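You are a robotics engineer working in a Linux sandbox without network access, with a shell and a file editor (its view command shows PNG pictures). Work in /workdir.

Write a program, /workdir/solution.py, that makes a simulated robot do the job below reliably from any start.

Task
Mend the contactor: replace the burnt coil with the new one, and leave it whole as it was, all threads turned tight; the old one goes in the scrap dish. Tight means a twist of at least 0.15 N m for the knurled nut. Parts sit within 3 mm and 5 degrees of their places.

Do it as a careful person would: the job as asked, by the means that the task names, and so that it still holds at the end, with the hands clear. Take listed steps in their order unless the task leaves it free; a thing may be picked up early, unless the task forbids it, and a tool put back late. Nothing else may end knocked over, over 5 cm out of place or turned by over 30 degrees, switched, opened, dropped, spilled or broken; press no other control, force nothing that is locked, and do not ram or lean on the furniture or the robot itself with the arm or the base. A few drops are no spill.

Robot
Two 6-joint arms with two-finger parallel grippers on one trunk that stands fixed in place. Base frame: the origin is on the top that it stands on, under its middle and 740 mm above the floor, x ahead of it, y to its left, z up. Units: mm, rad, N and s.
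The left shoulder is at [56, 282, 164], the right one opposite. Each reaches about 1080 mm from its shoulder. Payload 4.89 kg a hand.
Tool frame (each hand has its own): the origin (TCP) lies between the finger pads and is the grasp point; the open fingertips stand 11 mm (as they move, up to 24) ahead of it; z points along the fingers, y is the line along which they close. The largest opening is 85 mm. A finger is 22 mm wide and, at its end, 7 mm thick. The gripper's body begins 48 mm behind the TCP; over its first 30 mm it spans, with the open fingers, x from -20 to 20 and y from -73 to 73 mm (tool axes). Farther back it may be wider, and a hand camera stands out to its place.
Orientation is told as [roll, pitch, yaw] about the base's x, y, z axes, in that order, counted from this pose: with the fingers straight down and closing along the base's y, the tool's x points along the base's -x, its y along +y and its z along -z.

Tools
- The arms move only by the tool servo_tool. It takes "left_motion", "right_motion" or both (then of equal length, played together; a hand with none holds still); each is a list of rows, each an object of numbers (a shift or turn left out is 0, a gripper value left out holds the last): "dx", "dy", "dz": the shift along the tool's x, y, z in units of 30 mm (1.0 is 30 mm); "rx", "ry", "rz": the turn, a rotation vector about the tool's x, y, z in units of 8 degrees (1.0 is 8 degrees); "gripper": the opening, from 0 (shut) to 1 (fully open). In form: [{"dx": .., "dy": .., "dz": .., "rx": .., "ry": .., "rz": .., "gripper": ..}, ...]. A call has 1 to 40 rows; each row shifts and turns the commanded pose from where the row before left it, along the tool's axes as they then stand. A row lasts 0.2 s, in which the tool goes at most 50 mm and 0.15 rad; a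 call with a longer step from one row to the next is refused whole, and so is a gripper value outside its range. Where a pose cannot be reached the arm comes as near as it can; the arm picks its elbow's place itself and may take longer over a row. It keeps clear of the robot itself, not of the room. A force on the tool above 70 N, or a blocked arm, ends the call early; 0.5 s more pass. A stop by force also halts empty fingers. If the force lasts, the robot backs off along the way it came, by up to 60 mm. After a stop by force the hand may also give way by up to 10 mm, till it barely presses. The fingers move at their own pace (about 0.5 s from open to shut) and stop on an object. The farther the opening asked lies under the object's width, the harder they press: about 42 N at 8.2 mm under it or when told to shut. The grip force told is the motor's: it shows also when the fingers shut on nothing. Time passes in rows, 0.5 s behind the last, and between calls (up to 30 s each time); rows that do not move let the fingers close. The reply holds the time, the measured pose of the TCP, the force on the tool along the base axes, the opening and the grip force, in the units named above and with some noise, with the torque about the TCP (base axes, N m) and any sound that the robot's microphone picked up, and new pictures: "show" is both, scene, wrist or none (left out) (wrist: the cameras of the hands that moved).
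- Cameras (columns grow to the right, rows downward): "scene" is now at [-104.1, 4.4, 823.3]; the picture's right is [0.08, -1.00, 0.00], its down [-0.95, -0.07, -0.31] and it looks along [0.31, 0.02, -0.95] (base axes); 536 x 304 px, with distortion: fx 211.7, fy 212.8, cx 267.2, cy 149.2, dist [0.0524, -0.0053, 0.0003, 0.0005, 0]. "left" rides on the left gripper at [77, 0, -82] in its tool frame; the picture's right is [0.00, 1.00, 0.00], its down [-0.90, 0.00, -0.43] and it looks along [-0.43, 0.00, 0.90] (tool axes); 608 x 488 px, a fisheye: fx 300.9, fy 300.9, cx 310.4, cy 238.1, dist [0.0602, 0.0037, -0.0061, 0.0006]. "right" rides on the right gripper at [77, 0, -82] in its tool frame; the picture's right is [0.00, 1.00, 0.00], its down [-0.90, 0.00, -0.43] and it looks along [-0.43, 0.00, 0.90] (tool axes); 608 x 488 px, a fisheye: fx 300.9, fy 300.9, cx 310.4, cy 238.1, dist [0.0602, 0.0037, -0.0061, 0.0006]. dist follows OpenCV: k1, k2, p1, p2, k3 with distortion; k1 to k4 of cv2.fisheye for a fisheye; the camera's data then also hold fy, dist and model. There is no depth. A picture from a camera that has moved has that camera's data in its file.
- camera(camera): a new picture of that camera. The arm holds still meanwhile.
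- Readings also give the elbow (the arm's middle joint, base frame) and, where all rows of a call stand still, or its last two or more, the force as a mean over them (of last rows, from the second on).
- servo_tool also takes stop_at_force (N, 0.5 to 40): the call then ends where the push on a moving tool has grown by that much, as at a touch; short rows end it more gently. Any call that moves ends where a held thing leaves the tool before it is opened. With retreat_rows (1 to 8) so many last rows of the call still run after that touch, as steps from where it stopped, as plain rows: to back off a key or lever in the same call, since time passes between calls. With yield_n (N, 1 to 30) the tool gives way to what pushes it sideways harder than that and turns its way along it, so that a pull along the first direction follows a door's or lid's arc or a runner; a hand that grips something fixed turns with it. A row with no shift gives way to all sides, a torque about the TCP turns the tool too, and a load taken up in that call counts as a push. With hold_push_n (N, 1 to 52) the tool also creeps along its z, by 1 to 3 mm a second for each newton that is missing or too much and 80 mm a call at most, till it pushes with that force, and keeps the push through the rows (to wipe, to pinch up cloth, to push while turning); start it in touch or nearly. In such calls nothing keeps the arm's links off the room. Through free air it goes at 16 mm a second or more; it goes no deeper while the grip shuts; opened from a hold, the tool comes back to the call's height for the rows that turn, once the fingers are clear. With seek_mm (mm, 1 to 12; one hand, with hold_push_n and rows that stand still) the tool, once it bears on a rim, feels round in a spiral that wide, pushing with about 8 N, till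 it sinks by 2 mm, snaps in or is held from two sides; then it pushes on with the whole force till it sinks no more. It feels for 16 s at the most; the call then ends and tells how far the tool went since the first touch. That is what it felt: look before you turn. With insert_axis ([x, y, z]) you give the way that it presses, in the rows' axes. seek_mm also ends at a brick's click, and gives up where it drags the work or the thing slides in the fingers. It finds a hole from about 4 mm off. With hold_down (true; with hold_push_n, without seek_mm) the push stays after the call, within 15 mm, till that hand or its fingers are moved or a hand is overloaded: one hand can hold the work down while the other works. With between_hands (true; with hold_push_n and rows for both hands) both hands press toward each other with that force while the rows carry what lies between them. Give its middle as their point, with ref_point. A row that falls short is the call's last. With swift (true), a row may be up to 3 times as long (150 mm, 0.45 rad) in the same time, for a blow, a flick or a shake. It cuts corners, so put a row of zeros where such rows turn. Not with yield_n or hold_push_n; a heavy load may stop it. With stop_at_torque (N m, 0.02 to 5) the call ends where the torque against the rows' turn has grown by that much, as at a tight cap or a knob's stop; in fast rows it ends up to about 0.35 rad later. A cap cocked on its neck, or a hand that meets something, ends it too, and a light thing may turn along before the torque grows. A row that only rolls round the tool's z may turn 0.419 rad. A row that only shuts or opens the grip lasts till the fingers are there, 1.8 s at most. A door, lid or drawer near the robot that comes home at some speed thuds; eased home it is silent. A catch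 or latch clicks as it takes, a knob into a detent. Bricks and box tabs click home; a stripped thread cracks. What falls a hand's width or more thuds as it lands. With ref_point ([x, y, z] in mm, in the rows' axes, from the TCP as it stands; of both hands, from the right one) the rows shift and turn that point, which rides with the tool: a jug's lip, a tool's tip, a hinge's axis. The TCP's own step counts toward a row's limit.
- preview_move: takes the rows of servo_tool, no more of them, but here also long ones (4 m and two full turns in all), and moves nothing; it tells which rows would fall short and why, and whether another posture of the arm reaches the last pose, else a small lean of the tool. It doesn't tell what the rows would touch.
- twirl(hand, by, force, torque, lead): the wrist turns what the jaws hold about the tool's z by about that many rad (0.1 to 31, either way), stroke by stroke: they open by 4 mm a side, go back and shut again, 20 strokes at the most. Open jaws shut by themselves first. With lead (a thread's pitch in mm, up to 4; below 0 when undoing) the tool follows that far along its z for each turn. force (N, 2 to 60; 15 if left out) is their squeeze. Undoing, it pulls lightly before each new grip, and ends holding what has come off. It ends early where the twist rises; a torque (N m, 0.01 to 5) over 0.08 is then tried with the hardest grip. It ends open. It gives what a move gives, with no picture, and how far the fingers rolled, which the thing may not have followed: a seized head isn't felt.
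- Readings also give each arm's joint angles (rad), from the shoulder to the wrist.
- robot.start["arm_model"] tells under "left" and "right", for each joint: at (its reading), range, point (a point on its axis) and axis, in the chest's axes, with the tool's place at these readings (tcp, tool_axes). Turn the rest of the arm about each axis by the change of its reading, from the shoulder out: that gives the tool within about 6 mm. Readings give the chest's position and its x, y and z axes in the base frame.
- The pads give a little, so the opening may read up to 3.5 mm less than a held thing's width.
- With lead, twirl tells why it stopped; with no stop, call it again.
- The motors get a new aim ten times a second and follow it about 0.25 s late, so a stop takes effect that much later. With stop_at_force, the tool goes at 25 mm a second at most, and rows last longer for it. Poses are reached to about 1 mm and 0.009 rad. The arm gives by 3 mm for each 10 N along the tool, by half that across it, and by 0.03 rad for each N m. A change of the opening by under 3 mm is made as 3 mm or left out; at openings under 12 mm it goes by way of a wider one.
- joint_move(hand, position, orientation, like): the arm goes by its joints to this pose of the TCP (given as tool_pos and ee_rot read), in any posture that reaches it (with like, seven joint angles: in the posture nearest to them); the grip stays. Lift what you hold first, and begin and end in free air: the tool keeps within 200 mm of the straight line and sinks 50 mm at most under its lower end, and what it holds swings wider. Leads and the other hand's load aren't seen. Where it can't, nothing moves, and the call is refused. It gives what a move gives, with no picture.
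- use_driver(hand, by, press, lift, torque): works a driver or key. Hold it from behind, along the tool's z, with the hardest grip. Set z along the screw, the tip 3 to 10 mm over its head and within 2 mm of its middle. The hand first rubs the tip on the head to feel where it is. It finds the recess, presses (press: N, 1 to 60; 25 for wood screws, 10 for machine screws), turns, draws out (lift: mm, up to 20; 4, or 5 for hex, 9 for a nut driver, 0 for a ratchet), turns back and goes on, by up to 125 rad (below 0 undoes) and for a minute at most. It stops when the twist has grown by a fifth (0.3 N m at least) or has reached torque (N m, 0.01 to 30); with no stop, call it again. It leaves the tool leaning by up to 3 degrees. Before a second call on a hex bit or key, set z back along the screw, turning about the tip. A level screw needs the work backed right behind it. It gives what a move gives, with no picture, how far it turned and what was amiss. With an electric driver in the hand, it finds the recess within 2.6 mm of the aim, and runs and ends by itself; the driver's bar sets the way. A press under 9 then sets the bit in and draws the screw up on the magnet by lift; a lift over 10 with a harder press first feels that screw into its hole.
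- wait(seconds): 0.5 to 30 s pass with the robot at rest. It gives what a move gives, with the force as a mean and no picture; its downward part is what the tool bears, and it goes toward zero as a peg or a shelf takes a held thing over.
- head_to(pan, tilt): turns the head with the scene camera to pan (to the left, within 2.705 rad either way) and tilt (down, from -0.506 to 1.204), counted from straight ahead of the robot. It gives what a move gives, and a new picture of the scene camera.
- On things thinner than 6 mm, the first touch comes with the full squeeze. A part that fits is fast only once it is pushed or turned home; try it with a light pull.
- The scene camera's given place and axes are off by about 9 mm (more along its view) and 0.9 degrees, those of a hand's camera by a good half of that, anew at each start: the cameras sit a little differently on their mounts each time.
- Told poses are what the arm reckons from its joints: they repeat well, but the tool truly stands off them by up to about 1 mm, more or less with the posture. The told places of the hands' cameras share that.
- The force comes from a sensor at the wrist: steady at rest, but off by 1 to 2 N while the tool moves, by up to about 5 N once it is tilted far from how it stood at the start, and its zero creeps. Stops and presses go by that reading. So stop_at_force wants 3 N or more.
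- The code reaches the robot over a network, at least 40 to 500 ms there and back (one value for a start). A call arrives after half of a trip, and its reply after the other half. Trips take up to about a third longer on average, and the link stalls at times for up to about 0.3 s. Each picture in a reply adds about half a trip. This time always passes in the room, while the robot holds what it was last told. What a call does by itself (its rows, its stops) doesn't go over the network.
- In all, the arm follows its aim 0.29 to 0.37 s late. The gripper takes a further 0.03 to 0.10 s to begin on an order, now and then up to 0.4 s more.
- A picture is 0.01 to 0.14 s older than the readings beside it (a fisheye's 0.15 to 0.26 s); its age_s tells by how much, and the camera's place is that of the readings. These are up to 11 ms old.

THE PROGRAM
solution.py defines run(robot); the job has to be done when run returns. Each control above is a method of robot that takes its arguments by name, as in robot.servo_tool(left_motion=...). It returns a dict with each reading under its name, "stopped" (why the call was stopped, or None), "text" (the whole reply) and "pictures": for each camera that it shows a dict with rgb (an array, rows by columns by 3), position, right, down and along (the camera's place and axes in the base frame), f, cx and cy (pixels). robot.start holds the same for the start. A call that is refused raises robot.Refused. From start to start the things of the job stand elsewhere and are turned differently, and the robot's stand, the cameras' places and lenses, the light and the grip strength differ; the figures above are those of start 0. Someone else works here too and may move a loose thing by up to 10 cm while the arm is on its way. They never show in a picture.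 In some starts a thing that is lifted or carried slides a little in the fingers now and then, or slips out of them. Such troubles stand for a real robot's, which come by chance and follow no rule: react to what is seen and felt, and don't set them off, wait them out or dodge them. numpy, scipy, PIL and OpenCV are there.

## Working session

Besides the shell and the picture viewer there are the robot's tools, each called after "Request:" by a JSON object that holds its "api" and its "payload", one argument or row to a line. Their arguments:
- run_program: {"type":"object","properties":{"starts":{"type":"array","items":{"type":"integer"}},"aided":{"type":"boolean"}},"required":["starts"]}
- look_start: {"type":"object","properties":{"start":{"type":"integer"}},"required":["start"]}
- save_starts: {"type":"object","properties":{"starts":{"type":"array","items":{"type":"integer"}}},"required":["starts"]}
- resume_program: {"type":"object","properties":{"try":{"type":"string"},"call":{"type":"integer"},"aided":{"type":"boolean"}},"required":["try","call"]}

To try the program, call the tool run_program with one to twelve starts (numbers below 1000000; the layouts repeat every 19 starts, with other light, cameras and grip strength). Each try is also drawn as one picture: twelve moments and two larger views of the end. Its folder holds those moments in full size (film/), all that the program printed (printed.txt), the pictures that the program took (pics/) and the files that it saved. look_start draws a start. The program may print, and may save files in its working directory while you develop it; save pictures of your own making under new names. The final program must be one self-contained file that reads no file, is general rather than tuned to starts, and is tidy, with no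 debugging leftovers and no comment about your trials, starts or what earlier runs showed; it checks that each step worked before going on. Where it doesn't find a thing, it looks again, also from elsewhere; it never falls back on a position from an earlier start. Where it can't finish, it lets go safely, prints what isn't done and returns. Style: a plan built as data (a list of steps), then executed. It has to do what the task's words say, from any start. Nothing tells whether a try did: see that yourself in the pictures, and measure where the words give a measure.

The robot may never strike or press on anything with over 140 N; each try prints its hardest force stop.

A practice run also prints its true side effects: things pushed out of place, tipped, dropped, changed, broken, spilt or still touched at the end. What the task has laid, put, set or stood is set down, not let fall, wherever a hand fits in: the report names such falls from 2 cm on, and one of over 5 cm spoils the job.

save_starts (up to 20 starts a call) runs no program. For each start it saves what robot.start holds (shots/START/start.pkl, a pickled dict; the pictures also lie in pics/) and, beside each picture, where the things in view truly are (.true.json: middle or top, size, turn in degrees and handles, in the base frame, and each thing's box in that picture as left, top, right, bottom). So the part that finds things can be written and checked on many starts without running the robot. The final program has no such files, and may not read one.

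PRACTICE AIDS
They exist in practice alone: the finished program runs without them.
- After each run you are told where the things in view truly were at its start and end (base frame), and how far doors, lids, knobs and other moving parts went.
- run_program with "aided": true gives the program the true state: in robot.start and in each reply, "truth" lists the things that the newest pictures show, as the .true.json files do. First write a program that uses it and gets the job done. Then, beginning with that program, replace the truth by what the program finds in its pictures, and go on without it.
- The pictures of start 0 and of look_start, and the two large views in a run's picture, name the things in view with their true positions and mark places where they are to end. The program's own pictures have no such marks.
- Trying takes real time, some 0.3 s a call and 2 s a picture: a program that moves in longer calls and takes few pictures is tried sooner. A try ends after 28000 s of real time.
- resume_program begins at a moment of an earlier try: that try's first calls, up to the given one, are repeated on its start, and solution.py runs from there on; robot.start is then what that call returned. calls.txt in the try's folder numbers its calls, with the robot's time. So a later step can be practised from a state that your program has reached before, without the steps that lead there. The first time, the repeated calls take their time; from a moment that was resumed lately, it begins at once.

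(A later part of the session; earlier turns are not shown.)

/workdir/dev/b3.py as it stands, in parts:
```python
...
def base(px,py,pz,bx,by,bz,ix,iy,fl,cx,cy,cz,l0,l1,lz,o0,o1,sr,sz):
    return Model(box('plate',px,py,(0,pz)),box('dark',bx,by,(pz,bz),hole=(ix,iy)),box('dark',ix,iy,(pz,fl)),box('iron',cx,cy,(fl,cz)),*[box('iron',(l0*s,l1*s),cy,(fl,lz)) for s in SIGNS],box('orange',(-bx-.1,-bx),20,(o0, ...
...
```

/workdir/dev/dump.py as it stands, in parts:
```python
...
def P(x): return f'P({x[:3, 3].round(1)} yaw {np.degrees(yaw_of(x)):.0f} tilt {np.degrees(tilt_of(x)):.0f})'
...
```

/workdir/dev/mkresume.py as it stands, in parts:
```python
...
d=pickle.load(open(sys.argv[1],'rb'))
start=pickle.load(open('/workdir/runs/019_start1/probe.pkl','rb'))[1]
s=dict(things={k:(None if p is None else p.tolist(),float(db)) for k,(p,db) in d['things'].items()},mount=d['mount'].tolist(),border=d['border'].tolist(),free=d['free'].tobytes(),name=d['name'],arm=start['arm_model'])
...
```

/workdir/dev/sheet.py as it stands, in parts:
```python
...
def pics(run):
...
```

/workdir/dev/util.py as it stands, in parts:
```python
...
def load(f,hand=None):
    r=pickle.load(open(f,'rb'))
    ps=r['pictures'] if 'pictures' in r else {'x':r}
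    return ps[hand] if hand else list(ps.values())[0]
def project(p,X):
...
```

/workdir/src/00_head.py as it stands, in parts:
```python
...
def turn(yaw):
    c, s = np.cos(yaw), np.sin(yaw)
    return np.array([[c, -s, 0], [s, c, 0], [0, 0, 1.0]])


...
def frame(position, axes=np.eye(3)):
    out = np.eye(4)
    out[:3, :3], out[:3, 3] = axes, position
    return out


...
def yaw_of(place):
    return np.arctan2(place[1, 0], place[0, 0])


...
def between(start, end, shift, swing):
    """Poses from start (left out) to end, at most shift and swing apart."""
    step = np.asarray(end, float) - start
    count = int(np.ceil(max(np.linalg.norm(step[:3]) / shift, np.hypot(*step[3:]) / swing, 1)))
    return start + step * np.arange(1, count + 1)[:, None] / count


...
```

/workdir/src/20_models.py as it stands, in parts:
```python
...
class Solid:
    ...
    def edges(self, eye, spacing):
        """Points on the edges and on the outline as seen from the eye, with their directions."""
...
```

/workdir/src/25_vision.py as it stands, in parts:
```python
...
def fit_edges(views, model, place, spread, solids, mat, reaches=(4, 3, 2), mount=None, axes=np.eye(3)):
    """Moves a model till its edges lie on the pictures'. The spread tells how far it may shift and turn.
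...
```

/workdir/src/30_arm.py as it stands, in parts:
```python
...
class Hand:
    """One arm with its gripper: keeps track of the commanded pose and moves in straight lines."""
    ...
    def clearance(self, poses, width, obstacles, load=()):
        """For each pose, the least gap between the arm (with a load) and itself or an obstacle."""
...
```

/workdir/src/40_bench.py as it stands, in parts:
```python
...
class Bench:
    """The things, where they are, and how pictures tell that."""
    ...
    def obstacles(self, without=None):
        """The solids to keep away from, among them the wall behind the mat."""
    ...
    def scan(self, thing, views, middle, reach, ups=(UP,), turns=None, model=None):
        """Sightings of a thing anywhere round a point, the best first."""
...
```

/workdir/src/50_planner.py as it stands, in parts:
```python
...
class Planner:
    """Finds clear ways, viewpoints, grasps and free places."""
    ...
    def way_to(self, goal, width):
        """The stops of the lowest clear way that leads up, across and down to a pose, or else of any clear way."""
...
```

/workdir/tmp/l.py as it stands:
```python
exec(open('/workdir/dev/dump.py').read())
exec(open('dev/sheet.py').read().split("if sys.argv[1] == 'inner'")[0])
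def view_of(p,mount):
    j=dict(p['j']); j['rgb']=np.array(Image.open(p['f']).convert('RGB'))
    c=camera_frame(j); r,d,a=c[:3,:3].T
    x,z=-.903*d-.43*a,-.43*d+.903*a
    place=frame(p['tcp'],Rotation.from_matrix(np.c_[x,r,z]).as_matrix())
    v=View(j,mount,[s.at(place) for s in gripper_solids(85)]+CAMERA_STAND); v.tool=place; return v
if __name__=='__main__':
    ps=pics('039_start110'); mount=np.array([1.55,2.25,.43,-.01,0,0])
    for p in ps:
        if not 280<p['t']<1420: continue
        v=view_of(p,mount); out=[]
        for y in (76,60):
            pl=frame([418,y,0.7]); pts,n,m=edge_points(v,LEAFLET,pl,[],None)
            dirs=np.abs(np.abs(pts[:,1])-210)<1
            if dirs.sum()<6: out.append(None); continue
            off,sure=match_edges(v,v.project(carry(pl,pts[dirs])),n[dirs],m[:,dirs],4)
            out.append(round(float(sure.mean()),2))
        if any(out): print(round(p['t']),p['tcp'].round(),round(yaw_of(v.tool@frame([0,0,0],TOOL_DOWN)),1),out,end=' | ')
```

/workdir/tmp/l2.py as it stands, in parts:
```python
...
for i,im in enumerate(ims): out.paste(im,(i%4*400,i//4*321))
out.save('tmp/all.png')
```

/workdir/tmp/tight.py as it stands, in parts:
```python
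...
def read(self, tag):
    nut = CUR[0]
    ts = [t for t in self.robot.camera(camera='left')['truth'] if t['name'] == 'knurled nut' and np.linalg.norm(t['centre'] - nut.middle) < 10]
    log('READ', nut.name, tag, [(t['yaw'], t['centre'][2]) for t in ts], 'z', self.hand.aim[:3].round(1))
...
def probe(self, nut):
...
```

Request:
{"api": "resume_program", "payload": {
  "try": "039_start110",
  "call": 395,
  "aided": true
}}

```text
start 110: the program ran to its end; ended at 620 s after 1 calls; force stops 0; side effects: none; picture: runs/044_start110/film.png
truly, at the start (base frame, mm): new coil middle [4.0, 91.0, 14.0], turned 45.0 degrees; contactor cover middle [160.0, 90.0, 55.0], turned -90.0 degrees; knurled nut middle [129.0, 109.0, 95.0], turned -90.0 degrees; knurled nut middle [191.0, 71.0, 95.0], turned -90.0 degrees; con scrap top [169.0, -136.0, 4.0], turned 6.0 degrees; contactor leaflet middle [418.0, 76.0, 133.0], turned -90.0 degrees
truly, at the end (base frame, mm): new coil middle [160.0, 90.0, 30.0], turned -90.0 degrees; armature middle [315.0, 416.0, 18.0], turned -90.0 degrees; contactor cover middle [-64.0, 202.0, 31.0], turned -90.0 degrees; knurled nut middle [49.0, 157.0, 9.0], turned -70.0 degrees; knurled nut middle [255.0, -10.0, 9.0], turned -157.0 degrees; burnt coil middle [168.0, -135.0, 18.0], turned -147.0 degrees; con scrap top [169.0, -136.0, 4.0], turned 6.0 degrees; contactor leaflet middle [418.0, 76.0, 133.0], turned -90.0 degrees
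{'left_tool_pos': [359.8, 312.4, 176.2], 'left_ee_rot': [-0.004, -0.253, -1.043], 'left_joint angles': [-0.307, -0.583, 0.0, 2.447, 1.916, 1.323, -1.346], 'left_elbow': [-161.0, 343.0, 518.9]}
```

```bash
cd /workdir && cat > tmp/l3.py <<'E'
exec(open('tmp/l.py').read().split("if __name__")[0])
ps=pics('039_start110'); mount=np.array([1.55,2.25,.43,-.01,0,0])
for p in ps:
    if round(p['t']) not in (14,298,305,549,612,618,623,627,641,648,678,689,692,709,728,743,783,848,941,956,1058,1079,1173,1348,1355,1400): continue
    v=view_of(p,mount)
    r=max((fit_edges([v],LEAFLET,frame([418,y,0.7]),[3,6,0,0,0,.02],[],None,(6,4,3,2)) for y in (78,72,66,60)),key=lambda r:r[1])
    print(round(p['t']),p['tcp'].round(),'yaw %.1f pitch %.2f'%(yaw_of(v.tool@frame([0,0,0],TOOL_DOWN)),np.arcsin(v.tool[2,0])),P(r[0]),round(r[1],2))
E
OMP_NUM_THREADS=1 python tmp/l3.py; awk '$2>=618 && $2<=730 && $4!="preview_move"' runs/039_start110/calls.txt | tr '\n' ';'
```

```text
14 [260. 150. 349.] yaw 0.0 pitch 0.20 P([422.   76.3   0.7] yaw 0 tilt 0) 0.63
298 [133. 161. 238.] yaw 0.0 pitch 0.00 P([423.2  76.2   0.7] yaw -0 tilt 0) 0.67
305 [181. 234. 109.] yaw 0.0 pitch -0.00 P([422.7  77.3   0.7] yaw -0 tilt 0) 0.54
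549 [314. 356. 240.] yaw 1.6 pitch -0.00 P([416.7  75.    0.7] yaw -1 tilt 0) 0.62
612 [315. 483. 238.] yaw -1.6 pitch -0.00 P([420.7  61.2   0.7] yaw -0 tilt 0) 0.39
618 [360. 312. 178.] yaw -1.0 pitch -0.25 P([420.8  74.7   0.7] yaw -0 tilt 0) 0.25
623 [442. 301. 259.] yaw -2.1 pitch -0.00 P([416.9  78.6   0.7] yaw -1 tilt 0) 0.23
627 [404. 368. 232.] yaw -1.6 pitch -0.25 P([417.9  60.7   0.7] yaw 0 tilt 0) 0.13
641 [261. 150. 349.] yaw -0.0 pitch 0.20 P([421.3  59.8   0.7] yaw -1 tilt 0) 0.57
648 [308. 417. 109.] yaw 0.0 pitch 0.00 P([422.6  59.4   0.7] yaw -1 tilt 0) 0.51
678 [315. 414.  73.] yaw 0.0 pitch -0.00 P([422.2  61.4   0.7] yaw -1 tilt 0) 0.48
689 [315. 413.  68.] yaw 0.0 pitch -0.00 P([422.7  62.3   0.7] yaw -1 tilt 0) 0.48
692 [314. 413. 102.] yaw 0.0 pitch -0.00 P([422.2  58.6   0.7] yaw -1 tilt 0) 0.48
709 [222. 130. 238.] yaw -2.6 pitch 0.00 P([418.4  59.7   0.7] yaw -1 tilt 0) 0.73
728 [108. 186. 101.] yaw 1.6 pitch -0.25 P([419.   60.4   0.7] yaw -1 tilt 0) 0.46
743 [160. 102. 241.] yaw 1.6 pitch 0.35 P([419.7  64.4   0.7] yaw -1 tilt 0) 0.64
783 [101. 208.  82.] yaw 0.5 pitch -0.55 P([423.1  61.5   0.7] yaw -1 tilt 0) 0.33
848 [ 49. 222. 102.] yaw 1.6 pitch -0.00 P([419.6  61.2   0.7] yaw -1 tilt 0) 0.51
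941 [210. 289. 240.] yaw -2.6 pitch -0.00 P([419.4  65.9   0.7] yaw -1 tilt 0) 0.64
956 [133. 245. 101.] yaw 0.5 pitch -0.25 P([420.8  61.    0.7] yaw -1 tilt 0) 0.5
1058 [179. 251. 238.] yaw 1.6 pitch -0.00 P([420.1  61.5   0.7] yaw -1 tilt 0) 0.51
1079 [135. 242. 177.] yaw 1.1 pitch -0.25 P([420.3  59.1   0.7] yaw -1 tilt 0) 0.57
1173 [211. 299. 238.] yaw 1.6 pitch 0.00 P([419.8  58.8   0.7] yaw -1 tilt 0) 0.48
1348 [247. 367. 238.] yaw 0.5 pitch 0.00 P([421.8  65.6   0.7] yaw -1 tilt 0) 0.56
1355 [302. 398. 102.] yaw 0.5 pitch -0.00 P([421.9  66.3   0.7] yaw -1 tilt 0) 0.32
1400 [305. 400. 101.] yaw 0.0 pitch 0.00 P([422.6  61.    0.7] yaw -1 tilt 0) 0.54
395 618.2 s servo_tool;396 618.5 s camera;399 623.0 s servo_tool;400 623.2 s camera;403 626.5 s servo_tool;404 626.7 s camera;406 640.8 s servo_tool;407 641.0 s camera;410 648.3 s servo_tool;411 648.5 s camera;414 653.4 s servo_tool;415 653.7 s camera;418 661.6 s servo_tool;419 661.8 s camera;422 677.9 s servo_tool;423 678.1 s camera;424 679.9 s servo_tool;425 681.3 s servo_tool;426 682.8 s servo_tool;427 684.9 s servo_tool;428 686.9 s servo_tool;429 689.2 s servo_tool;430 689.4 s camera;432 691.8 s servo_tool;433 692.0 s camera;434 694.5 s servo_tool;435 694.7 s camera;436 697.2 s servo_tool;437 697.4 s camera;438 699.6 s servo_tool;439 700.7 s joint_move;440 702.8 s servo_tool;443 709.2 s servo_tool;444 709.4 s camera;447 716.0 s servo_tool;448 716.3 s camera;451 722.9 s servo_tool;452 723.1 s camera;455 727.8 s servo_tool;456 728.0 s camera;
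```

Request:
{"api": "resume_program", "payload": {
  "try": "039_start110",
  "call": 399,
  "aided": true
}}

```text
start 110: the program ran to its end; ended at 625 s after 1 calls; force stops 0; side effects: none; picture: runs/045_start110/film.png
truly, at the start (base frame, mm): new coil middle [4.0, 91.0, 14.0], turned 45.0 degrees; contactor cover middle [160.0, 90.0, 55.0], turned -90.0 degrees; knurled nut middle [129.0, 109.0, 95.0], turned -90.0 degrees; knurled nut middle [191.0, 71.0, 95.0], turned -90.0 degrees; con scrap top [169.0, -136.0, 4.0], turned 6.0 degrees; contactor leaflet middle [418.0, 76.0, 133.0], turned -90.0 degrees
truly, at the end (base frame, mm): new coil middle [160.0, 90.0, 30.0], turned -90.0 degrees; armature middle [315.0, 416.0, 18.0], turned -90.0 degrees; contactor cover middle [-64.0, 202.0, 31.0], turned -90.0 degrees; knurled nut middle [49.0, 157.0, 9.0], turned -70.0 degrees; knurled nut middle [255.0, -10.0, 9.0], turned -157.0 degrees; burnt coil middle [168.0, -135.0, 18.0], turned -147.0 degrees; con scrap top [169.0, -136.0, 4.0], turned 6.0 degrees; contactor leaflet middle [415.0, 61.0, 133.0], turned -91.0 degrees
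{'left_tool_pos': [441.7, 302.1, 256.9], 'left_ee_rot': [0.0, 0.0, -2.092], 'left_joint angles': [-0.042, -0.258, 0.0, 2.025, 1.766, 1.571, -2.136], 'left_elbow': [-48.0, 408.0, 574.9]}
```

```bash
cd /workdir && cat > tmp/l4.py <<'E'
exec(open('tmp/l.py').read().split("if __name__")[0])
class R:
    start=dict(pickle.load(open('/workdir/runs/019_start1/probe.pkl','rb'))[1]); Refused=KeyError
    def preview_move(self,**k): return {'text':''}
ps=pics('039_start110'); mount=np.zeros(6); b=Bench()
vs=[view_of(p,mount) for p in ps[:9]]
for v in vs: b.mat.add(v)
place=frame([155,88,0])
for reaches in ((24,16,10,6,3),(3,2,2)): place,f=fit_edges(vs,WHOLE,place,[10,10,0,0,0,.1],[],None,reaches,mount)
print(P(place),f,mount*[1,1,1,1e3,1e3,1e3]); b.base.place,b.base.doubt=place,0
for s in b.scan(b.leaflet,vs[:2],np.array([250,0]),350,turns=np.arange(-3,4)*.12)[:4]: print(P(s.place),round(s.colours,2),round(s.edges,2))
b.leaflet.place,b.leaflet.doubt=frame([418,76,0.7]),0
r=R(); hand,idle=Hand(r,'left'),Hand(r,'right'); pl=Planner(hand,idle,b)
hand.aim=np.array([359.8,312.4,178,-1.047,-.25]); goal=np.array([441.7,302,259,-2.094,0])
way=pl.way_to(goal,85); print(way)
true=LEAFLET.at(b.leaflet.place)[:2]
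for a,c in pairwise([hand.aim,*way]):
    poses=between(a,c,10,.1); print(hand.clearance(poses,85,true).round(0), hand.clearance(poses,85,pl.obstacles()).round(0))
ims=[]
for p in ps:
    if round(p['t']) in (618,623,549):
        v=view_of(p,mount); im=cv2.resize((255*(v.rgb/255)**.7).astype(np.uint8),None,fx=1.2,fy=1.2)
        for s in LEAFLET.at(frame([418,76,.7]) if p['t']<620 else frame([415,61,.7],turn(-.017)))[:2]:
            for q in (v.project(s.edges(v.eye,4)[0])*1.2).round().astype(int): cv2.circle(im,tuple(q),1,(255,0,0),-1)
        ims.append(im[::-1,::-1])
cv2.imwrite('tmp/all.png',np.hstack(ims)[...,::-1])
E
OMP_NUM_THREADS=1 python tmp/l4.py
```

```text
P([160.2  89.7   0. ] yaw 0 tilt 0) 0.7201800349076837 [ 1.13  2.13  0.47 -6.31 -0.9   1.24]
P([420.2  76.5   0.7] yaw -0 tilt 0) 0.69 0.56
P([420.2  76.5   0.7] yaw -0 tilt 0) 0.69 0.56
P([420.2  77.9   0.7] yaw -0 tilt 0) 0.7 0.54
P([-138.1  372.8    0.7] yaw -25 tilt 0) 0.04 0.01
[array([359.8 , 312.4 , 259.  ,  -1.05,  -0.25]), array([437.28, 400.87, 259.  ,  -1.06,  -0.05]), array([441.7 , 302.  , 259.  ,  -2.09,   0.  ])]
[25. 29. 30. 30. 30. 30. 30. 30. 30.] [13. 19. 24. 28. 28. 28. 28. 28. 28.]
[30. 30. 30. 30. 30. 30. 30. 30. 30. 30. 30. 30.] [30. 30. 30. 30. 30. 30. 30. 30. 30. 30. 30. 28.]
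[30. 30. 30. 30. 30. 30. 30. 30. 30. 30. 29.] [26. 24. 23. 22. 23. 22. 21. 20. 20. 21. 19.]
```

View /workdir/tmp/all.png

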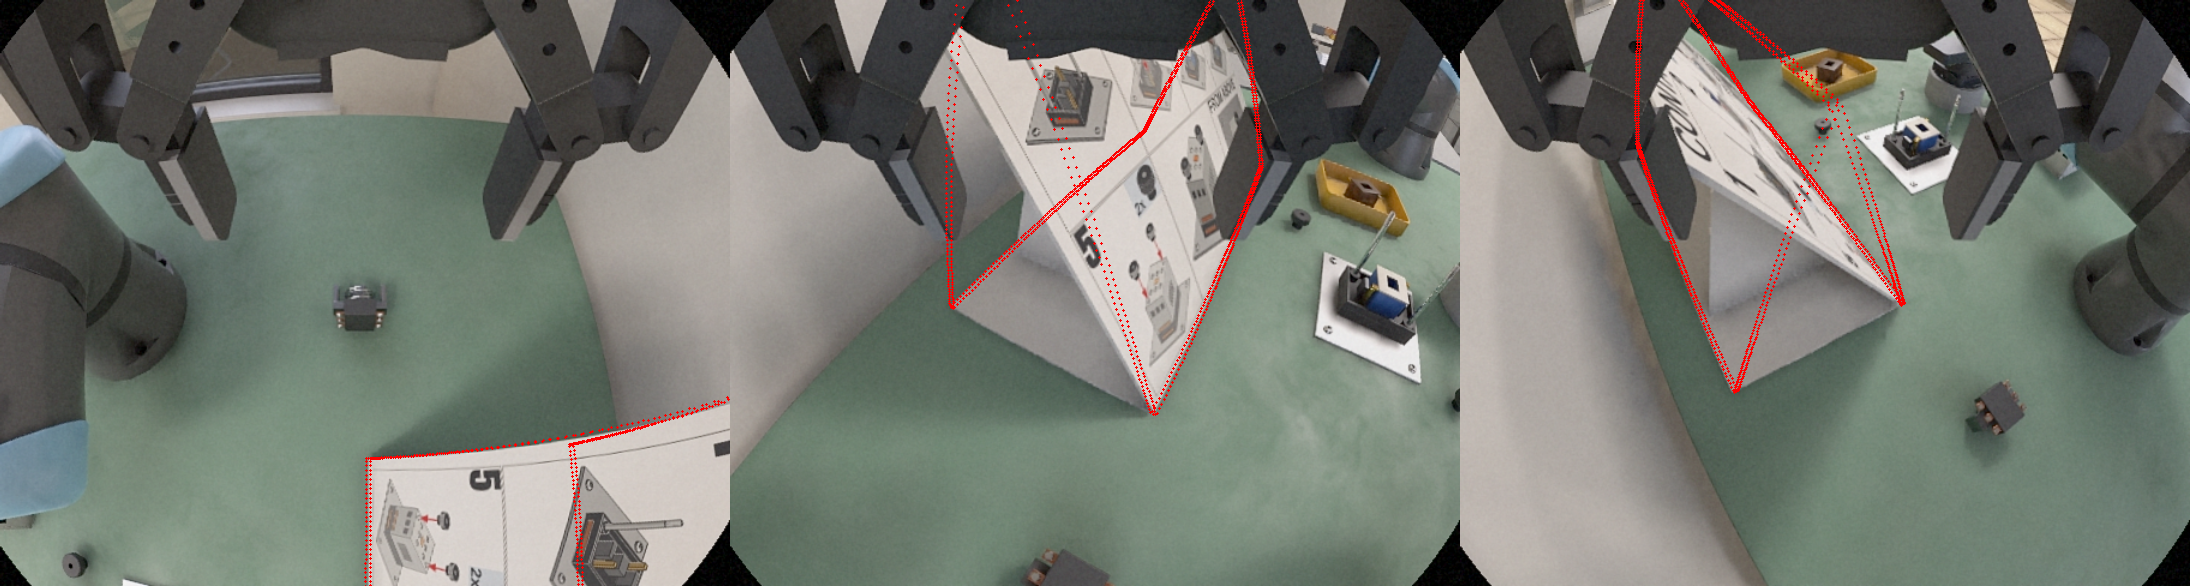

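```bash
cd /workdir && ls && ls src dev tmp | head -150 && wc -l src/* && grep -n "LEAFLET" -n src/* && cat tmp/l4.py && cat tmp/l.py
```

```text
build.sh
dev
old
pics
runs
shots
solution.py
src
start0
tmp
dev:
b1.py
b2.py
b3.py
base.py
brief.sh
bundle.py
cal0.py
colours.py
drops.py
dump.py
e1.py
e2.py
e3.py
e4.py
e5.py
e6.py
e7.py
e8.py
e9.py
lib.py
m2.py
meas.py
mkresume.py
probe.py
regress.py
sheet.py
show.py
sub.py
t1.py
t2.py
t3.py
t4.py
t5.py
t6.py
trace.py
u1.py
u2.py
u3.py
u4.py
u5.py
u6.py
u7.py
u8.py
u9.py
util.py

src:
00_head.py
15_colours.py
20_models.py
25_vision.py
30_arm.py
40_bench.py
50_planner.py
60_job.py

tmp:
22_colours.py
a.png
a.py
all.png
b.png
b1.txt
c.png
c.py
cal12.npy
cfg.py
col.pk
cut.py
e.py
g.py
hr.py
inner.png
l.py
l2.py
l3.py
l4.py
o1
o2
resume.py
saveall.py
scenes0.png
scenes1.png
span.png
span104.png
t4.pk
t48.png
t48.py
t5.pk
tight.py
tight2.py
tight3.py
v.py
w.py
wall.py
wd.py
    86 src/00_head.py
    20 src/15_colours.py
   314 src/20_models.py
   334 src/25_vision.py
   177 src/30_arm.py
   232 src/40_bench.py
   290 src/50_planner.py
   543 src/60_job.py
  1996 total
src/20_models.py:309:LEAFLET = Model(
src/40_bench.py:69:        self.leaflet = Thing('leaflet', LEAFLET, 0.05)
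src/40_bench.py:77:            solids += [replace(solid, material='any') for solid in LEAFLET.at(self.leaflet.place)[:2]]
exec(open('tmp/l.py').read().split("if __name__")[0])
class R:
    start=dict(pickle.load(open('/workdir/runs/019_start1/probe.pkl','rb'))[1]); Refused=KeyError
    def preview_move(self,**k): return {'text':''}
ps=pics('039_start110'); mount=np.zeros(6); b=Bench()
vs=[view_of(p,mount) for p in ps[:9]]
for v in vs: b.mat.add(v)
place=frame([155,88,0])
for reaches in ((24,16,10,6,3),(3,2,2)): place,f=fit_edges(vs,WHOLE,place,[10,10,0,0,0,.1],[],None,reaches,mount)
print(P(place),f,mount*[1,1,1,1e3,1e3,1e3]); b.base.place,b.base.doubt=place,0
for s in b.scan(b.leaflet,vs[:2],np.array([250,0]),350,turns=np.arange(-3,4)*.12)[:4]: print(P(s.place),round(s.colours,2),round(s.edges,2))
b.leaflet.place,b.leaflet.doubt=frame([418,76,0.7]),0
r=R(); hand,idle=Hand(r,'left'),Hand(r,'right'); pl=Planner(hand,idle,b)
hand.aim=np.array([359.8,312.4,178,-1.047,-.25]); goal=np.array([441.7,302,259,-2.094,0])
way=pl.way_to(goal,85); print(way)
true=LEAFLET.at(b.leaflet.place)[:2]
for a,c in pairwise([hand.aim,*way]):
    poses=between(a,c,10,.1); print(hand.clearance(poses,85,true).round(0), hand.clearance(poses,85,pl.obstacles()).round(0))
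ims=[]
for p in ps:
    if round(p['t']) in (618,623,549):
        v=view_of(p,mount); im=cv2.resize((255*(v.rgb/255)**.7).astype(np.uint8),None,fx=1.2,fy=1.2)
        for s in LEAFLET.at(frame([418,76,.7]) if p['t']<620 else frame([415,61,.7],turn(-.017)))[:2]:
            for q in (v.project(s.edges(v.eye,4)[0])*1.2).round().astype(int): cv2.circle(im,tuple(q),1,(255,0,0),-1)
        ims.append(im[::-1,::-1])
cv2.imwrite('tmp/all.png',np.hstack(ims)[...,::-1])
exec(open('/workdir/dev/dump.py').read())
exec(open('dev/sheet.py').read().split("if sys.argv[1] == 'inner'")[0])
def view_of(p,mount):
    j=dict(p['j']); j['rgb']=np.array(Image.open(p['f']).convert('RGB'))
    c=camera_frame(j); r,d,a=c[:3,:3].T
    x,z=-.903*d-.43*a,-.43*d+.903*a
    place=frame(p['tcp'],Rotation.from_matrix(np.c_[x,r,z]).as_matrix())
    v=View(j,mount,[s.at(place) for s in gripper_solids(85)]+CAMERA_STAND); v.tool=place; return v
if __name__=='__main__':
    ps=pics('039_start110'); mount=np.array([1.55,2.25,.43,-.01,0,0])
    for p in ps:
        if not 280<p['t']<1420: continue
        v=view_of(p,mount); out=[]
        for y in (76,60):
            pl=frame([418,y,0.7]); pts,n,m=edge_points(v,LEAFLET,pl,[],None)
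            dirs=np.abs(np.abs(pts[:,1])-210)<1
            if dirs.sum()<6: out.append(None); continue
            off,sure=match_edges(v,v.project(carry(pl,pts[dirs])),n[dirs],m[:,dirs],4)
            out.append(round(float(sure.mean()),2))
        if any(out): print(round(p['t']),p['tcp'].round(),round(yaw_of(v.tool@frame([0,0,0],TOOL_DOWN)),1),out,end=' | ')
```

```bash
cd /workdir && cat src/00_head* src/20_models*
```

```text
"""Mend the contactor: take it apart, swap the burnt coil for the new one and build it up again.

Units are mm, rad and N. A pose of the tool is [x, y, z, yaw, pitch] in the base frame. A part's
frame has its origin in the middle of its foot and its y axis along the line on which it is gripped.
"""
import re
from bisect import insort
from dataclasses import dataclass, replace
from functools import cache, cached_property
from itertools import chain, islice, pairwise, product

import cv2
import numpy as np
from scipy import ndimage
from scipy.spatial import ConvexHull
from scipy.spatial.transform import Rotation

PI = np.pi
UP = np.array([0.0, 0.0, 1.0])
TOOL_DOWN = np.diag([-1.0, 1.0, -1.0])
HALF_ROUND = np.diag([-1.0, -1.0, 1.0, 1.0])
CAMERA_AT = np.array([77.0, 0.0, -82.0])
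CAMERA_ALONG = np.array([-0.43, 0.0, 0.903])
FULL_OPEN = 85.0
WRIST_TURN = 2.95


class Failure(Exception):
    """Something has not gone as planned."""


# ---------------------------------------------------------------- geometry

def turn(yaw):
    c, s = np.cos(yaw), np.sin(yaw)
    return np.array([[c, -s, 0], [s, c, 0], [0, 0, 1.0]])


def wrap(angle, period=2 * PI):
    return (angle + period / 2) % period - period / 2


def tool_axes(poses):
    poses = np.asarray(poses, float)
    return Rotation.from_euler('ZY', poses[..., 3:5]).as_matrix() @ TOOL_DOWN


def frame(position, axes=np.eye(3)):
    out = np.eye(4)
    out[:3, :3], out[:3, 3] = axes, position
    return out


def tool_frame(pose):
    return frame(pose[:3], tool_axes(pose))


def carry(place, points):
    return np.asarray(points, float) @ place[:3, :3].T + place[:3, 3]


def yaw_of(place):
    return np.arctan2(place[1, 0], place[0, 0])


def tilt_of(place):
    return np.arccos(np.clip(place[2, 2], -1, 1))


def raised(pose, by):
    return np.asarray(pose, float) + [0, 0, by, 0, 0]


def between(start, end, shift, swing):
    """Poses from start (left out) to end, at most shift and swing apart."""
    step = np.asarray(end, float) - start
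    count = int(np.ceil(max(np.linalg.norm(step[:3]) / shift, np.hypot(*step[3:]) / swing, 1)))
    return start + step * np.arange(1, count + 1)[:, None] / count


def grid_points(xs, ys, zs):
    return np.array(list(product(xs, ys, zs)), float)


def unit(vectors):
    return vectors / (np.linalg.norm(vectors, axis=-1, keepdims=True) + 1e-9)

# ---------------------------------------------------------------- models of the things

@dataclass
class Solid:
    """A box or a cylinder of one material, perhaps with a hole along its z."""
    material: str
    place: np.ndarray
    half: np.ndarray
    hole: np.ndarray = None
    round: bool = False

    def at(self, place):
        return replace(self, place=place @ self.place)

    def grown(self, by):
        return replace(self, half=self.half + by)

    @property
    def corners(self):
        return carry(self.place, grid_points(*[(-half, half) for half in self.half]))

    def crossing(self, start, rays, half):
        """Where rays enter and leave the endless prism with these half widths."""
        if self.round:
            square = (rays[:, :2] ** 2).sum(1)
            middle = -(rays[:, :2] @ start[:2]) / square
            chord = middle ** 2 - (start[:2] @ start[:2] - half[0] ** 2) / square
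            chord = np.sign(chord) * np.sqrt(np.abs(chord))
            return middle - chord, middle + chord
        middle, chord = -start[:2] / rays[:, :2], half[:2] / np.abs(rays[:, :2])
        return (middle - chord).max(1), (middle + chord).min(1)

    def hit(self, eye, rays):
        """How far each ray runs till it meets the solid."""
        start, rays = (eye - self.place[:3, 3]) @ self.place[:3, :3], rays @ self.place[:3, :3] + 1e-12
        enter, leave = self.crossing(start, rays, self.half)
        middle, chord = -start[2] / rays[:, 2], self.half[2] / np.abs(rays[:, 2])
        enter, leave = np.maximum(enter, middle - chord), np.minimum(leave, middle + chord)
        if self.hole is not None:
            first, last = self.crossing(start, rays, self.hole)
            enter = np.where((first < enter) & (enter < last), last, enter)
        return np.where((enter < leave) & (leave > 0), np.maximum(enter, 0), np.inf)

    def distance(self, points):
        local = np.abs((points - self.place[:3, 3]) @ self.place[:3, :3])

        def outside(half):
            if self.round:
                return np.hypot(local[..., 0], local[..., 1]) - half[0]
            x, y = local[..., 0] - half[0], local[..., 1] - half[1]
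            return np.hypot(np.maximum(x, 0), np.maximum(y, 0)) + np.minimum(np.maximum(x, y), 0)
        side, end = outside(self.half), local[..., 2] - self.half[2]
        if self.hole is not None:
            side = np.maximum(side, -outside(self.hole))
        return np.hypot(np.maximum(side, 0), np.maximum(end, 0)) + np.minimum(np.maximum(side, end), 0)

    def rim(self, half, shares):
        """Points round the prism's outline, with their outward normals, and its length."""
        if self.round:
            normals = np.c_[np.cos(2 * PI * shares), np.sin(2 * PI * shares), 0 * shares]
            return half[0] * normals, normals, 2 * PI * half[0]
        corners = np.array([[1, -1], [1, 1], [-1, 1], [-1, -1], [1, -1]]) * half[:2]
        marks = np.r_[0, np.cumsum(np.abs(np.diff(corners, axis=0)).sum(1))]
        way = shares * marks[-1]
        angle = (np.searchsorted(marks, way, 'right') - 1) * PI / 2
        return (np.c_[np.interp(way, marks, corners[:, 0]), np.interp(way, marks, corners[:, 1]), 0 * way],
                np.c_[np.cos(angle), np.sin(angle), 0 * way], marks[-1])

    def skin(self, spacing):
        """Points spread over the surface, with their normals."""
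        def spread(area):
            count = int(area / spacing ** 2 + 0.5)
            return (np.arange(count) + 0.5) / max(count, 1), np.arange(count) * 0.618034 % 1
        points, normals = [], []
        for half, sign in ((self.half, 1), (self.hole, -1)):
            if half is not None:
                length = self.rim(half, np.zeros(1))[2]
                around, up = spread(2 * self.half[2] * length)
                wall, outward, _ = self.rim(half, around)
                points.append(wall + np.outer(2 * up - 1, self.half[2] * UP))
                normals.append(sign * outward)
        for sign in (-1, 1):
            face = np.c_[2 * np.transpose(spread(4 * self.half[0] * self.half[1])) - 1]
            points.append(np.c_[face, np.full(len(face), sign)] * self.half)
            normals.append(np.tile(sign * UP, (len(face), 1)))
        points, normals = carry(self.place, np.vstack(points)), np.vstack(normals) @ self.place[:3, :3].T
        real = self.distance(points) < 1e-3
        return points[real], normals[real]

    def edges(self, eye, spacing):
        """Points on the edges and on the outline as seen from the eye, with their directions."""
        def steps(length):
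            count = int(length / spacing + 0.5)
            return (np.arange(count) + 0.5) / max(count, 1)
        points, directions, rise = [], [], self.half[2] * UP
        for half in (self.half, self.hole):
            if half is None:
                continue
            rim, outward, _ = self.rim(half, steps(self.rim(half, np.zeros(1))[2]))
            for sign in (1, -1) if self.half[2] > 0.3 else (1,):
                points.append(rim + sign * rise)
                directions.append(np.cross(UP, outward))
            if self.round:
                x, y, _ = (eye - self.place[:3, 3]) @ self.place[:3, :3]
                angles = np.arctan2(y, x) + np.arccos(min(half[0] / np.hypot(x, y), 1)) * np.array([-1, 1])
                corners = self.rim(half, angles / (2 * PI))[0]
            else:
                corners = grid_points([-half[0], half[0]], [-half[1], half[1]], [0])
            line = np.outer(2 * steps(2 * self.half[2]) - 1, rise)
            points.append((corners[:, None] + line).reshape(-1, 3))
            directions.append(np.tile(UP, (len(points[-1]), 1)))
        return carry(self.place, np.vstack(points)), np.vstack(directions) @ self.place[:3, :3].T


def box(material, x, y, z, hole=None):
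    """A box between bounds; a single number stands for its negative and itself."""
    low, high = np.transpose([(-v, v) if np.isscalar(v) else sorted(v) for v in (x, y, z)])
    return Solid(material, frame((low + high) / 2), (high - low) / 2, None if hole is None else np.array(hole))


def drum(material, xy, radius, z, hole=None):
    return Solid(material, frame([*xy, np.mean(z)]), np.array([radius, radius, (z[1] - z[0]) / 2]),
                 None if hole is None else np.array([hole, hole]), True)


def bar(start, end, half, across=(1.0, 0, 0), round=False, beyond=0.0):
    """A piece of the robot between two points."""
    along = np.subtract(end, start)
    length = np.linalg.norm(along)
    side = np.cross(along, np.add(across, 1e-6))
    side /= np.linalg.norm(side)
    axes = np.c_[np.cross(side, along / length), side, along / length]
    return Solid('any', frame(np.add(start, end) / 2, axes), np.r_[half, length / 2 + beyond], None, round)


def cast(solids, eye, rays):
    """For each ray, how far it runs and the index of the solid that it meets (-1 for none)."""
    depth, index = np.full(len(rays), np.inf), np.full(len(rays), -1)
    for number, solid in enumerate(solids):
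        way = solid.place[:3, 3] - eye
        clear = way @ way - solid.half @ solid.half
        near = np.flatnonzero(rays @ way > np.sqrt(clear)) if clear > 0 else np.arange(len(rays))
        if len(near):
            run = solid.hit(eye, rays[near])
            first = run < depth[near]
            depth[near[first]], index[near[first]] = run[first], number
    return depth, index


def gaps(solids, points, enough=30.0):
    """How far each point is from the nearest of these solids, counted up to what is enough."""
    flat = points.reshape(-1, 3)
    least, low, high = np.full(len(flat), enough), flat.min(0), flat.max(0)
    for solid in solids:
        middle, reach = solid.place[:3, 3], np.abs(solid.place[:3, :3]) @ solid.half + enough
        if (middle + reach > low).all() and (middle - reach < high).all():
            near = np.flatnonzero(flat[:, 2] < middle[2] + reach[2])
            least[near] = np.minimum(least[near], solid.distance(flat[near]))
    return least.reshape(points.shape[:-1])


@dataclass
class Mark:
    """A stripe or a label on a model's -x side: a band that is redder than the plain band beside it."""
    x: float
    height: float
    plain: float
    redder: float
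    least_pixels_per_mm: float


class Model:
    """The shape and the materials of a thing."""

    def __init__(self, *solids, mark=None):
        self.solids, self.mark = solids, mark
        corners = np.vstack([solid.corners for solid in solids if solid.material != 'mat'])
        self.low, self.high = corners.min(0), corners.max(0)
        self.middle, self.size = (self.low + self.high) / 2, self.high - self.low
        self.radius = np.linalg.norm(self.size) / 2
        self.round = all(solid.round for solid in solids)

    def at(self, place):
        return [solid.at(place) for solid in self.solids]

    @cached_property
    def skin(self):
        """Points on the surface in random order, their normals and materials, and from where each is seen."""
        spacing = self.radius / 10
        pieces = [solid.skin(spacing) for solid in self.solids]
        points, normals = (np.vstack(column) for column in zip(*pieces))
        materials = np.concatenate([np.full(len(piece[0]), MATERIALS.index(solid.material))
                                    for solid, piece in zip(self.solids, pieces)])
        bare = np.min([solid.distance(points + 0.05 * normals) for solid in self.solids], 0) > 0
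        order = np.random.default_rng(0).permutation(np.flatnonzero(bare))
        points, normals, materials = points[order], normals[order], materials[order]
        seen = []
        for eye in self.middle + 6 * self.radius * DIRECTIONS:
            way = points - eye
            run = np.linalg.norm(way, axis=1)
            behind = ((way * normals).sum(1) > -0.05 * run)
            seen.append(behind | (cast(self.solids, eye, way / run[:, None])[0] > run - 0.3))
        return points, normals, materials, np.array(seen)

    @cached_property
    def hull(self):
        """The corners of the convex hull."""
        points = np.vstack([solid.edges(self.middle + 1e3, 2.0)[0] if solid.round else solid.corners
                            for solid in self.solids if solid.material != 'mat'])
        return points[ConvexHull(points).vertices]

    @cached_property
    def rests(self):
        """The directions that point up when the thing lies at rest."""
        weight = np.average([solid.place[:3, 3] for solid in self.solids], 0,
                            [solid.half.prod() for solid in self.solids])
        faces = ConvexHull(self.hull).equations
        feet = weight - (faces[:, :3] @ weight + faces[:, 3])[:, None] * faces[:, :3]
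        rests = [UP]
        for up in -faces[(feet @ faces[:, :3].T + faces[:, 3]).max(1) < 0.3, :3]:
            up = np.array([np.hypot(*up[:2]), 0, up[2]]) if self.round else up
            if (np.array(rests) @ up).max() < 0.99:
                rests.append(up)
        return np.array(rests)

    def laid(self, places, floor):
        """The same places, raised or lowered till the thing touches a level floor."""
        places = places.copy()
        places[..., 2, 3] = floor - (places[..., 2, :3] @ self.hull.T).min(-1)
        return places

    def rested(self, place, floor):
        """The nearest place in which the thing lies at rest on a level floor."""
        rests, middle = self.rests @ place[:3, :3].T, carry(place, self.middle)
        level = Rotation.align_vectors([UP], [rests[np.argmax(rests[:, 2])]])[0].as_matrix()
        return self.laid(frame(middle, level) @ frame(-middle) @ place, floor)


def spread_directions(count):
    index = np.arange(count) + 0.5
    z, angle = 1 - 2 * index / count, PI * (1 + 5 ** 0.5) * index
    return np.c_[np.sqrt(1 - z * z) * np.cos(angle), np.sqrt(1 - z * z) * np.sin(angle), z]


def coil_model(flange, winding, mark=None):
    hole = (6.55, 8.7)
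    return Model(box(flange, 16.9, 19, (0, 1.9), hole), box(flange, 16.9, 19, (26.1, 28), hole),
                 box(winding, 15.7, 18.1, (1.9, 26.1), hole),
                 *[box('brass', (15.7 * s, 23 * s), (11.5 * s, 16.5 * s), (24.5, 25.9)) for s in SIGNS], mark=mark)


def fingertip(width):
    """How far the fingertips stand ahead of the TCP."""
    return 24 - 13 * (width / FULL_OPEN) ** 2.6


def gripper_solids(width):
    """The fingers and the palm in the tool frame, as far as they hide things from the camera."""
    tip, pad = fingertip(width), width / 2
    solids = [box('any', 21, 42, (-110, -47))]
    for s in SIGNS:
        solids += [box('any', 11.5, (s * pad, s * (pad + 8)), (tip - 38, tip + 0.5)),
                   box('any', 9, (s * (pad + 7), s * (pad + 15)), (tip - 40, tip - 5)),
                   box('any', 15, (s * (pad + 2), s * (pad + 35)), (tip - 54, tip - 37)),
                   bar([0, s * (pad + 7), tip - 44], [0, s * 13, -84], (20, 7), beyond=5),
                   bar([0, s * (pad + 25), tip - 46], [0, s * (60 + width / 10), -84], (16, 9), beyond=7)]
    return solids


@cache
def gripper_points(width):
    """Points on the skin of the gripper and of its camera, in the tool frame."""
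    points = [drum('any', (0, 0), 38, (-200, -85)).skin(22)[0]]
    fittings = [box('any', (-56, -30), 20, (-122, -78)), box('any', (40, 96), 17, (-112, -74))]
    for solid in gripper_solids(width) + fittings:
        spacing = np.linalg.norm(solid.half) / 2.4
        points += [solid.corners, solid.edges(UP, spacing)[0], solid.skin(1.5 * spacing)[0]]
    return np.vstack(points)


DIRECTIONS = spread_directions(120)
SIGNS = (-1, 1)
STUDS = [(-31, 19), (31, -19)]
NUT = Model(drum('dark', (0, 0), 11.75, (9.7, 17), hole=2.5), drum('dark', (0, 0), 6.3, (0, 9.7), hole=2.5))
COVER = Model(
    box('white', 40, 28, (0, 59.5), hole=(37.5, 25.5)), box('white', 40, 28, (59.5, 62)),
    box('orange', 5, 7, (62, 62.1)), box('orange', (-40.1, -40), 20, (3, 8.6)),
    *[drum('metal', (15.5 * s, y), 4.8, (62, 62.1)) for s in SIGNS for y in (-16, 0, 16)],
    *[drum('metal', xy, 4, (62, 62.1)) for xy in STUDS],
    *[box('black', (40 * s, 40.1 * s), (y - 5, y + 5), (37.2, 48)) for s in SIGNS for y in (-16, 0, 16)],
    *[box('metal', 19, (28 * s, 28.1 * s), (8, 35)) for s in SIGNS], box('metal', 37.5, 25.5, (59.3, 59.5)),
    mark=Mark(40.1, 5.8, 14, 0.07, 0.15))
ARMATURE = Model(
    box('dark', 13.9, 19.9, (23.5, 36)), box('iron', 24, 7.7, (18, 25.5)), box('iron', 5.5, 7.7, (0, 18)),
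    *[box('iron', (20 * s, 24 * s), 7.7, (0, 18)) for s in SIGNS],
    *[box('metal', (13.9 * s, 20 * s), (y - 3, y + 3), (32.5, 34.8)) for s in SIGNS for y in (-13, 0, 13)])
NEW_COIL, BURNT_COIL = coil_model('white', 'blue', Mark(15.7, 12, 18, 0.26, 0.6)), coil_model('brown', 'brown')
BASE = Model(
    box('plate', 59.7, 64.9, (0, 3.5)), box('dark', 40, 28, (3.5, 23.8), hole=(37.3, 25.3)),
    box('dark', 37.3, 25.3, (3.5, 12)), box('orange', (-40.1, -40), 20, (7.2, 14.7)),
    *[box('iron', x, 7.7, (12, 32)) for x in (5.5, (20, 24.2), (-20, -24.2))],
    *[box('brass', (18.5 * s, 23 * s), (11.5 * s, 16.5 * s), (12, 40)) for s in SIGNS],
    *[drum('metal', xy, 2.5, (12, 100)) for xy in STUDS],
    *[drum('metal', (48 * s, 53 * t), 4.3, (3.5, 3.9)) for s in SIGNS for t in SIGNS])
WHOLE = Model(*BASE.solids[:2], *BASE.solids[-4:], *COVER.at(frame([0, 0, 24])),
              *[solid for xy in STUDS for solid in NUT.at(frame([*xy, 86]))], mark=Mark(40.1, 29.8, 38, 0.07, 0.15))
DISH = Model(box('yellow', 65, 55, (4, 28), hole=(62, 52)), box('yellow', 65, 55, (0, 4)))
LEAFLET = Model(
    *[replace(bar([96 * s, 0, 0], [0, 0, 265], (2, 210)), material='paper') for s in SIGNS],
    box('mat', (-150, -102), 270, (0, 0.1)), *[box('mat', (-102, -30), (216 * s, 270 * s), (0, 0.1)) for s in SIGNS])
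CAMERA_STAND = [drum('any', (0, 0), 51, (0, 62)), drum('any', (0, 0), 33, (0, 90)),
                box('any', (-105, 69), 27, (84, 108)), bar([-8, 0, 105], [-165, 0, 800], (23, 23), round=True)]
TABLE = box('any', 2000, 2000, (-100, 0))
```

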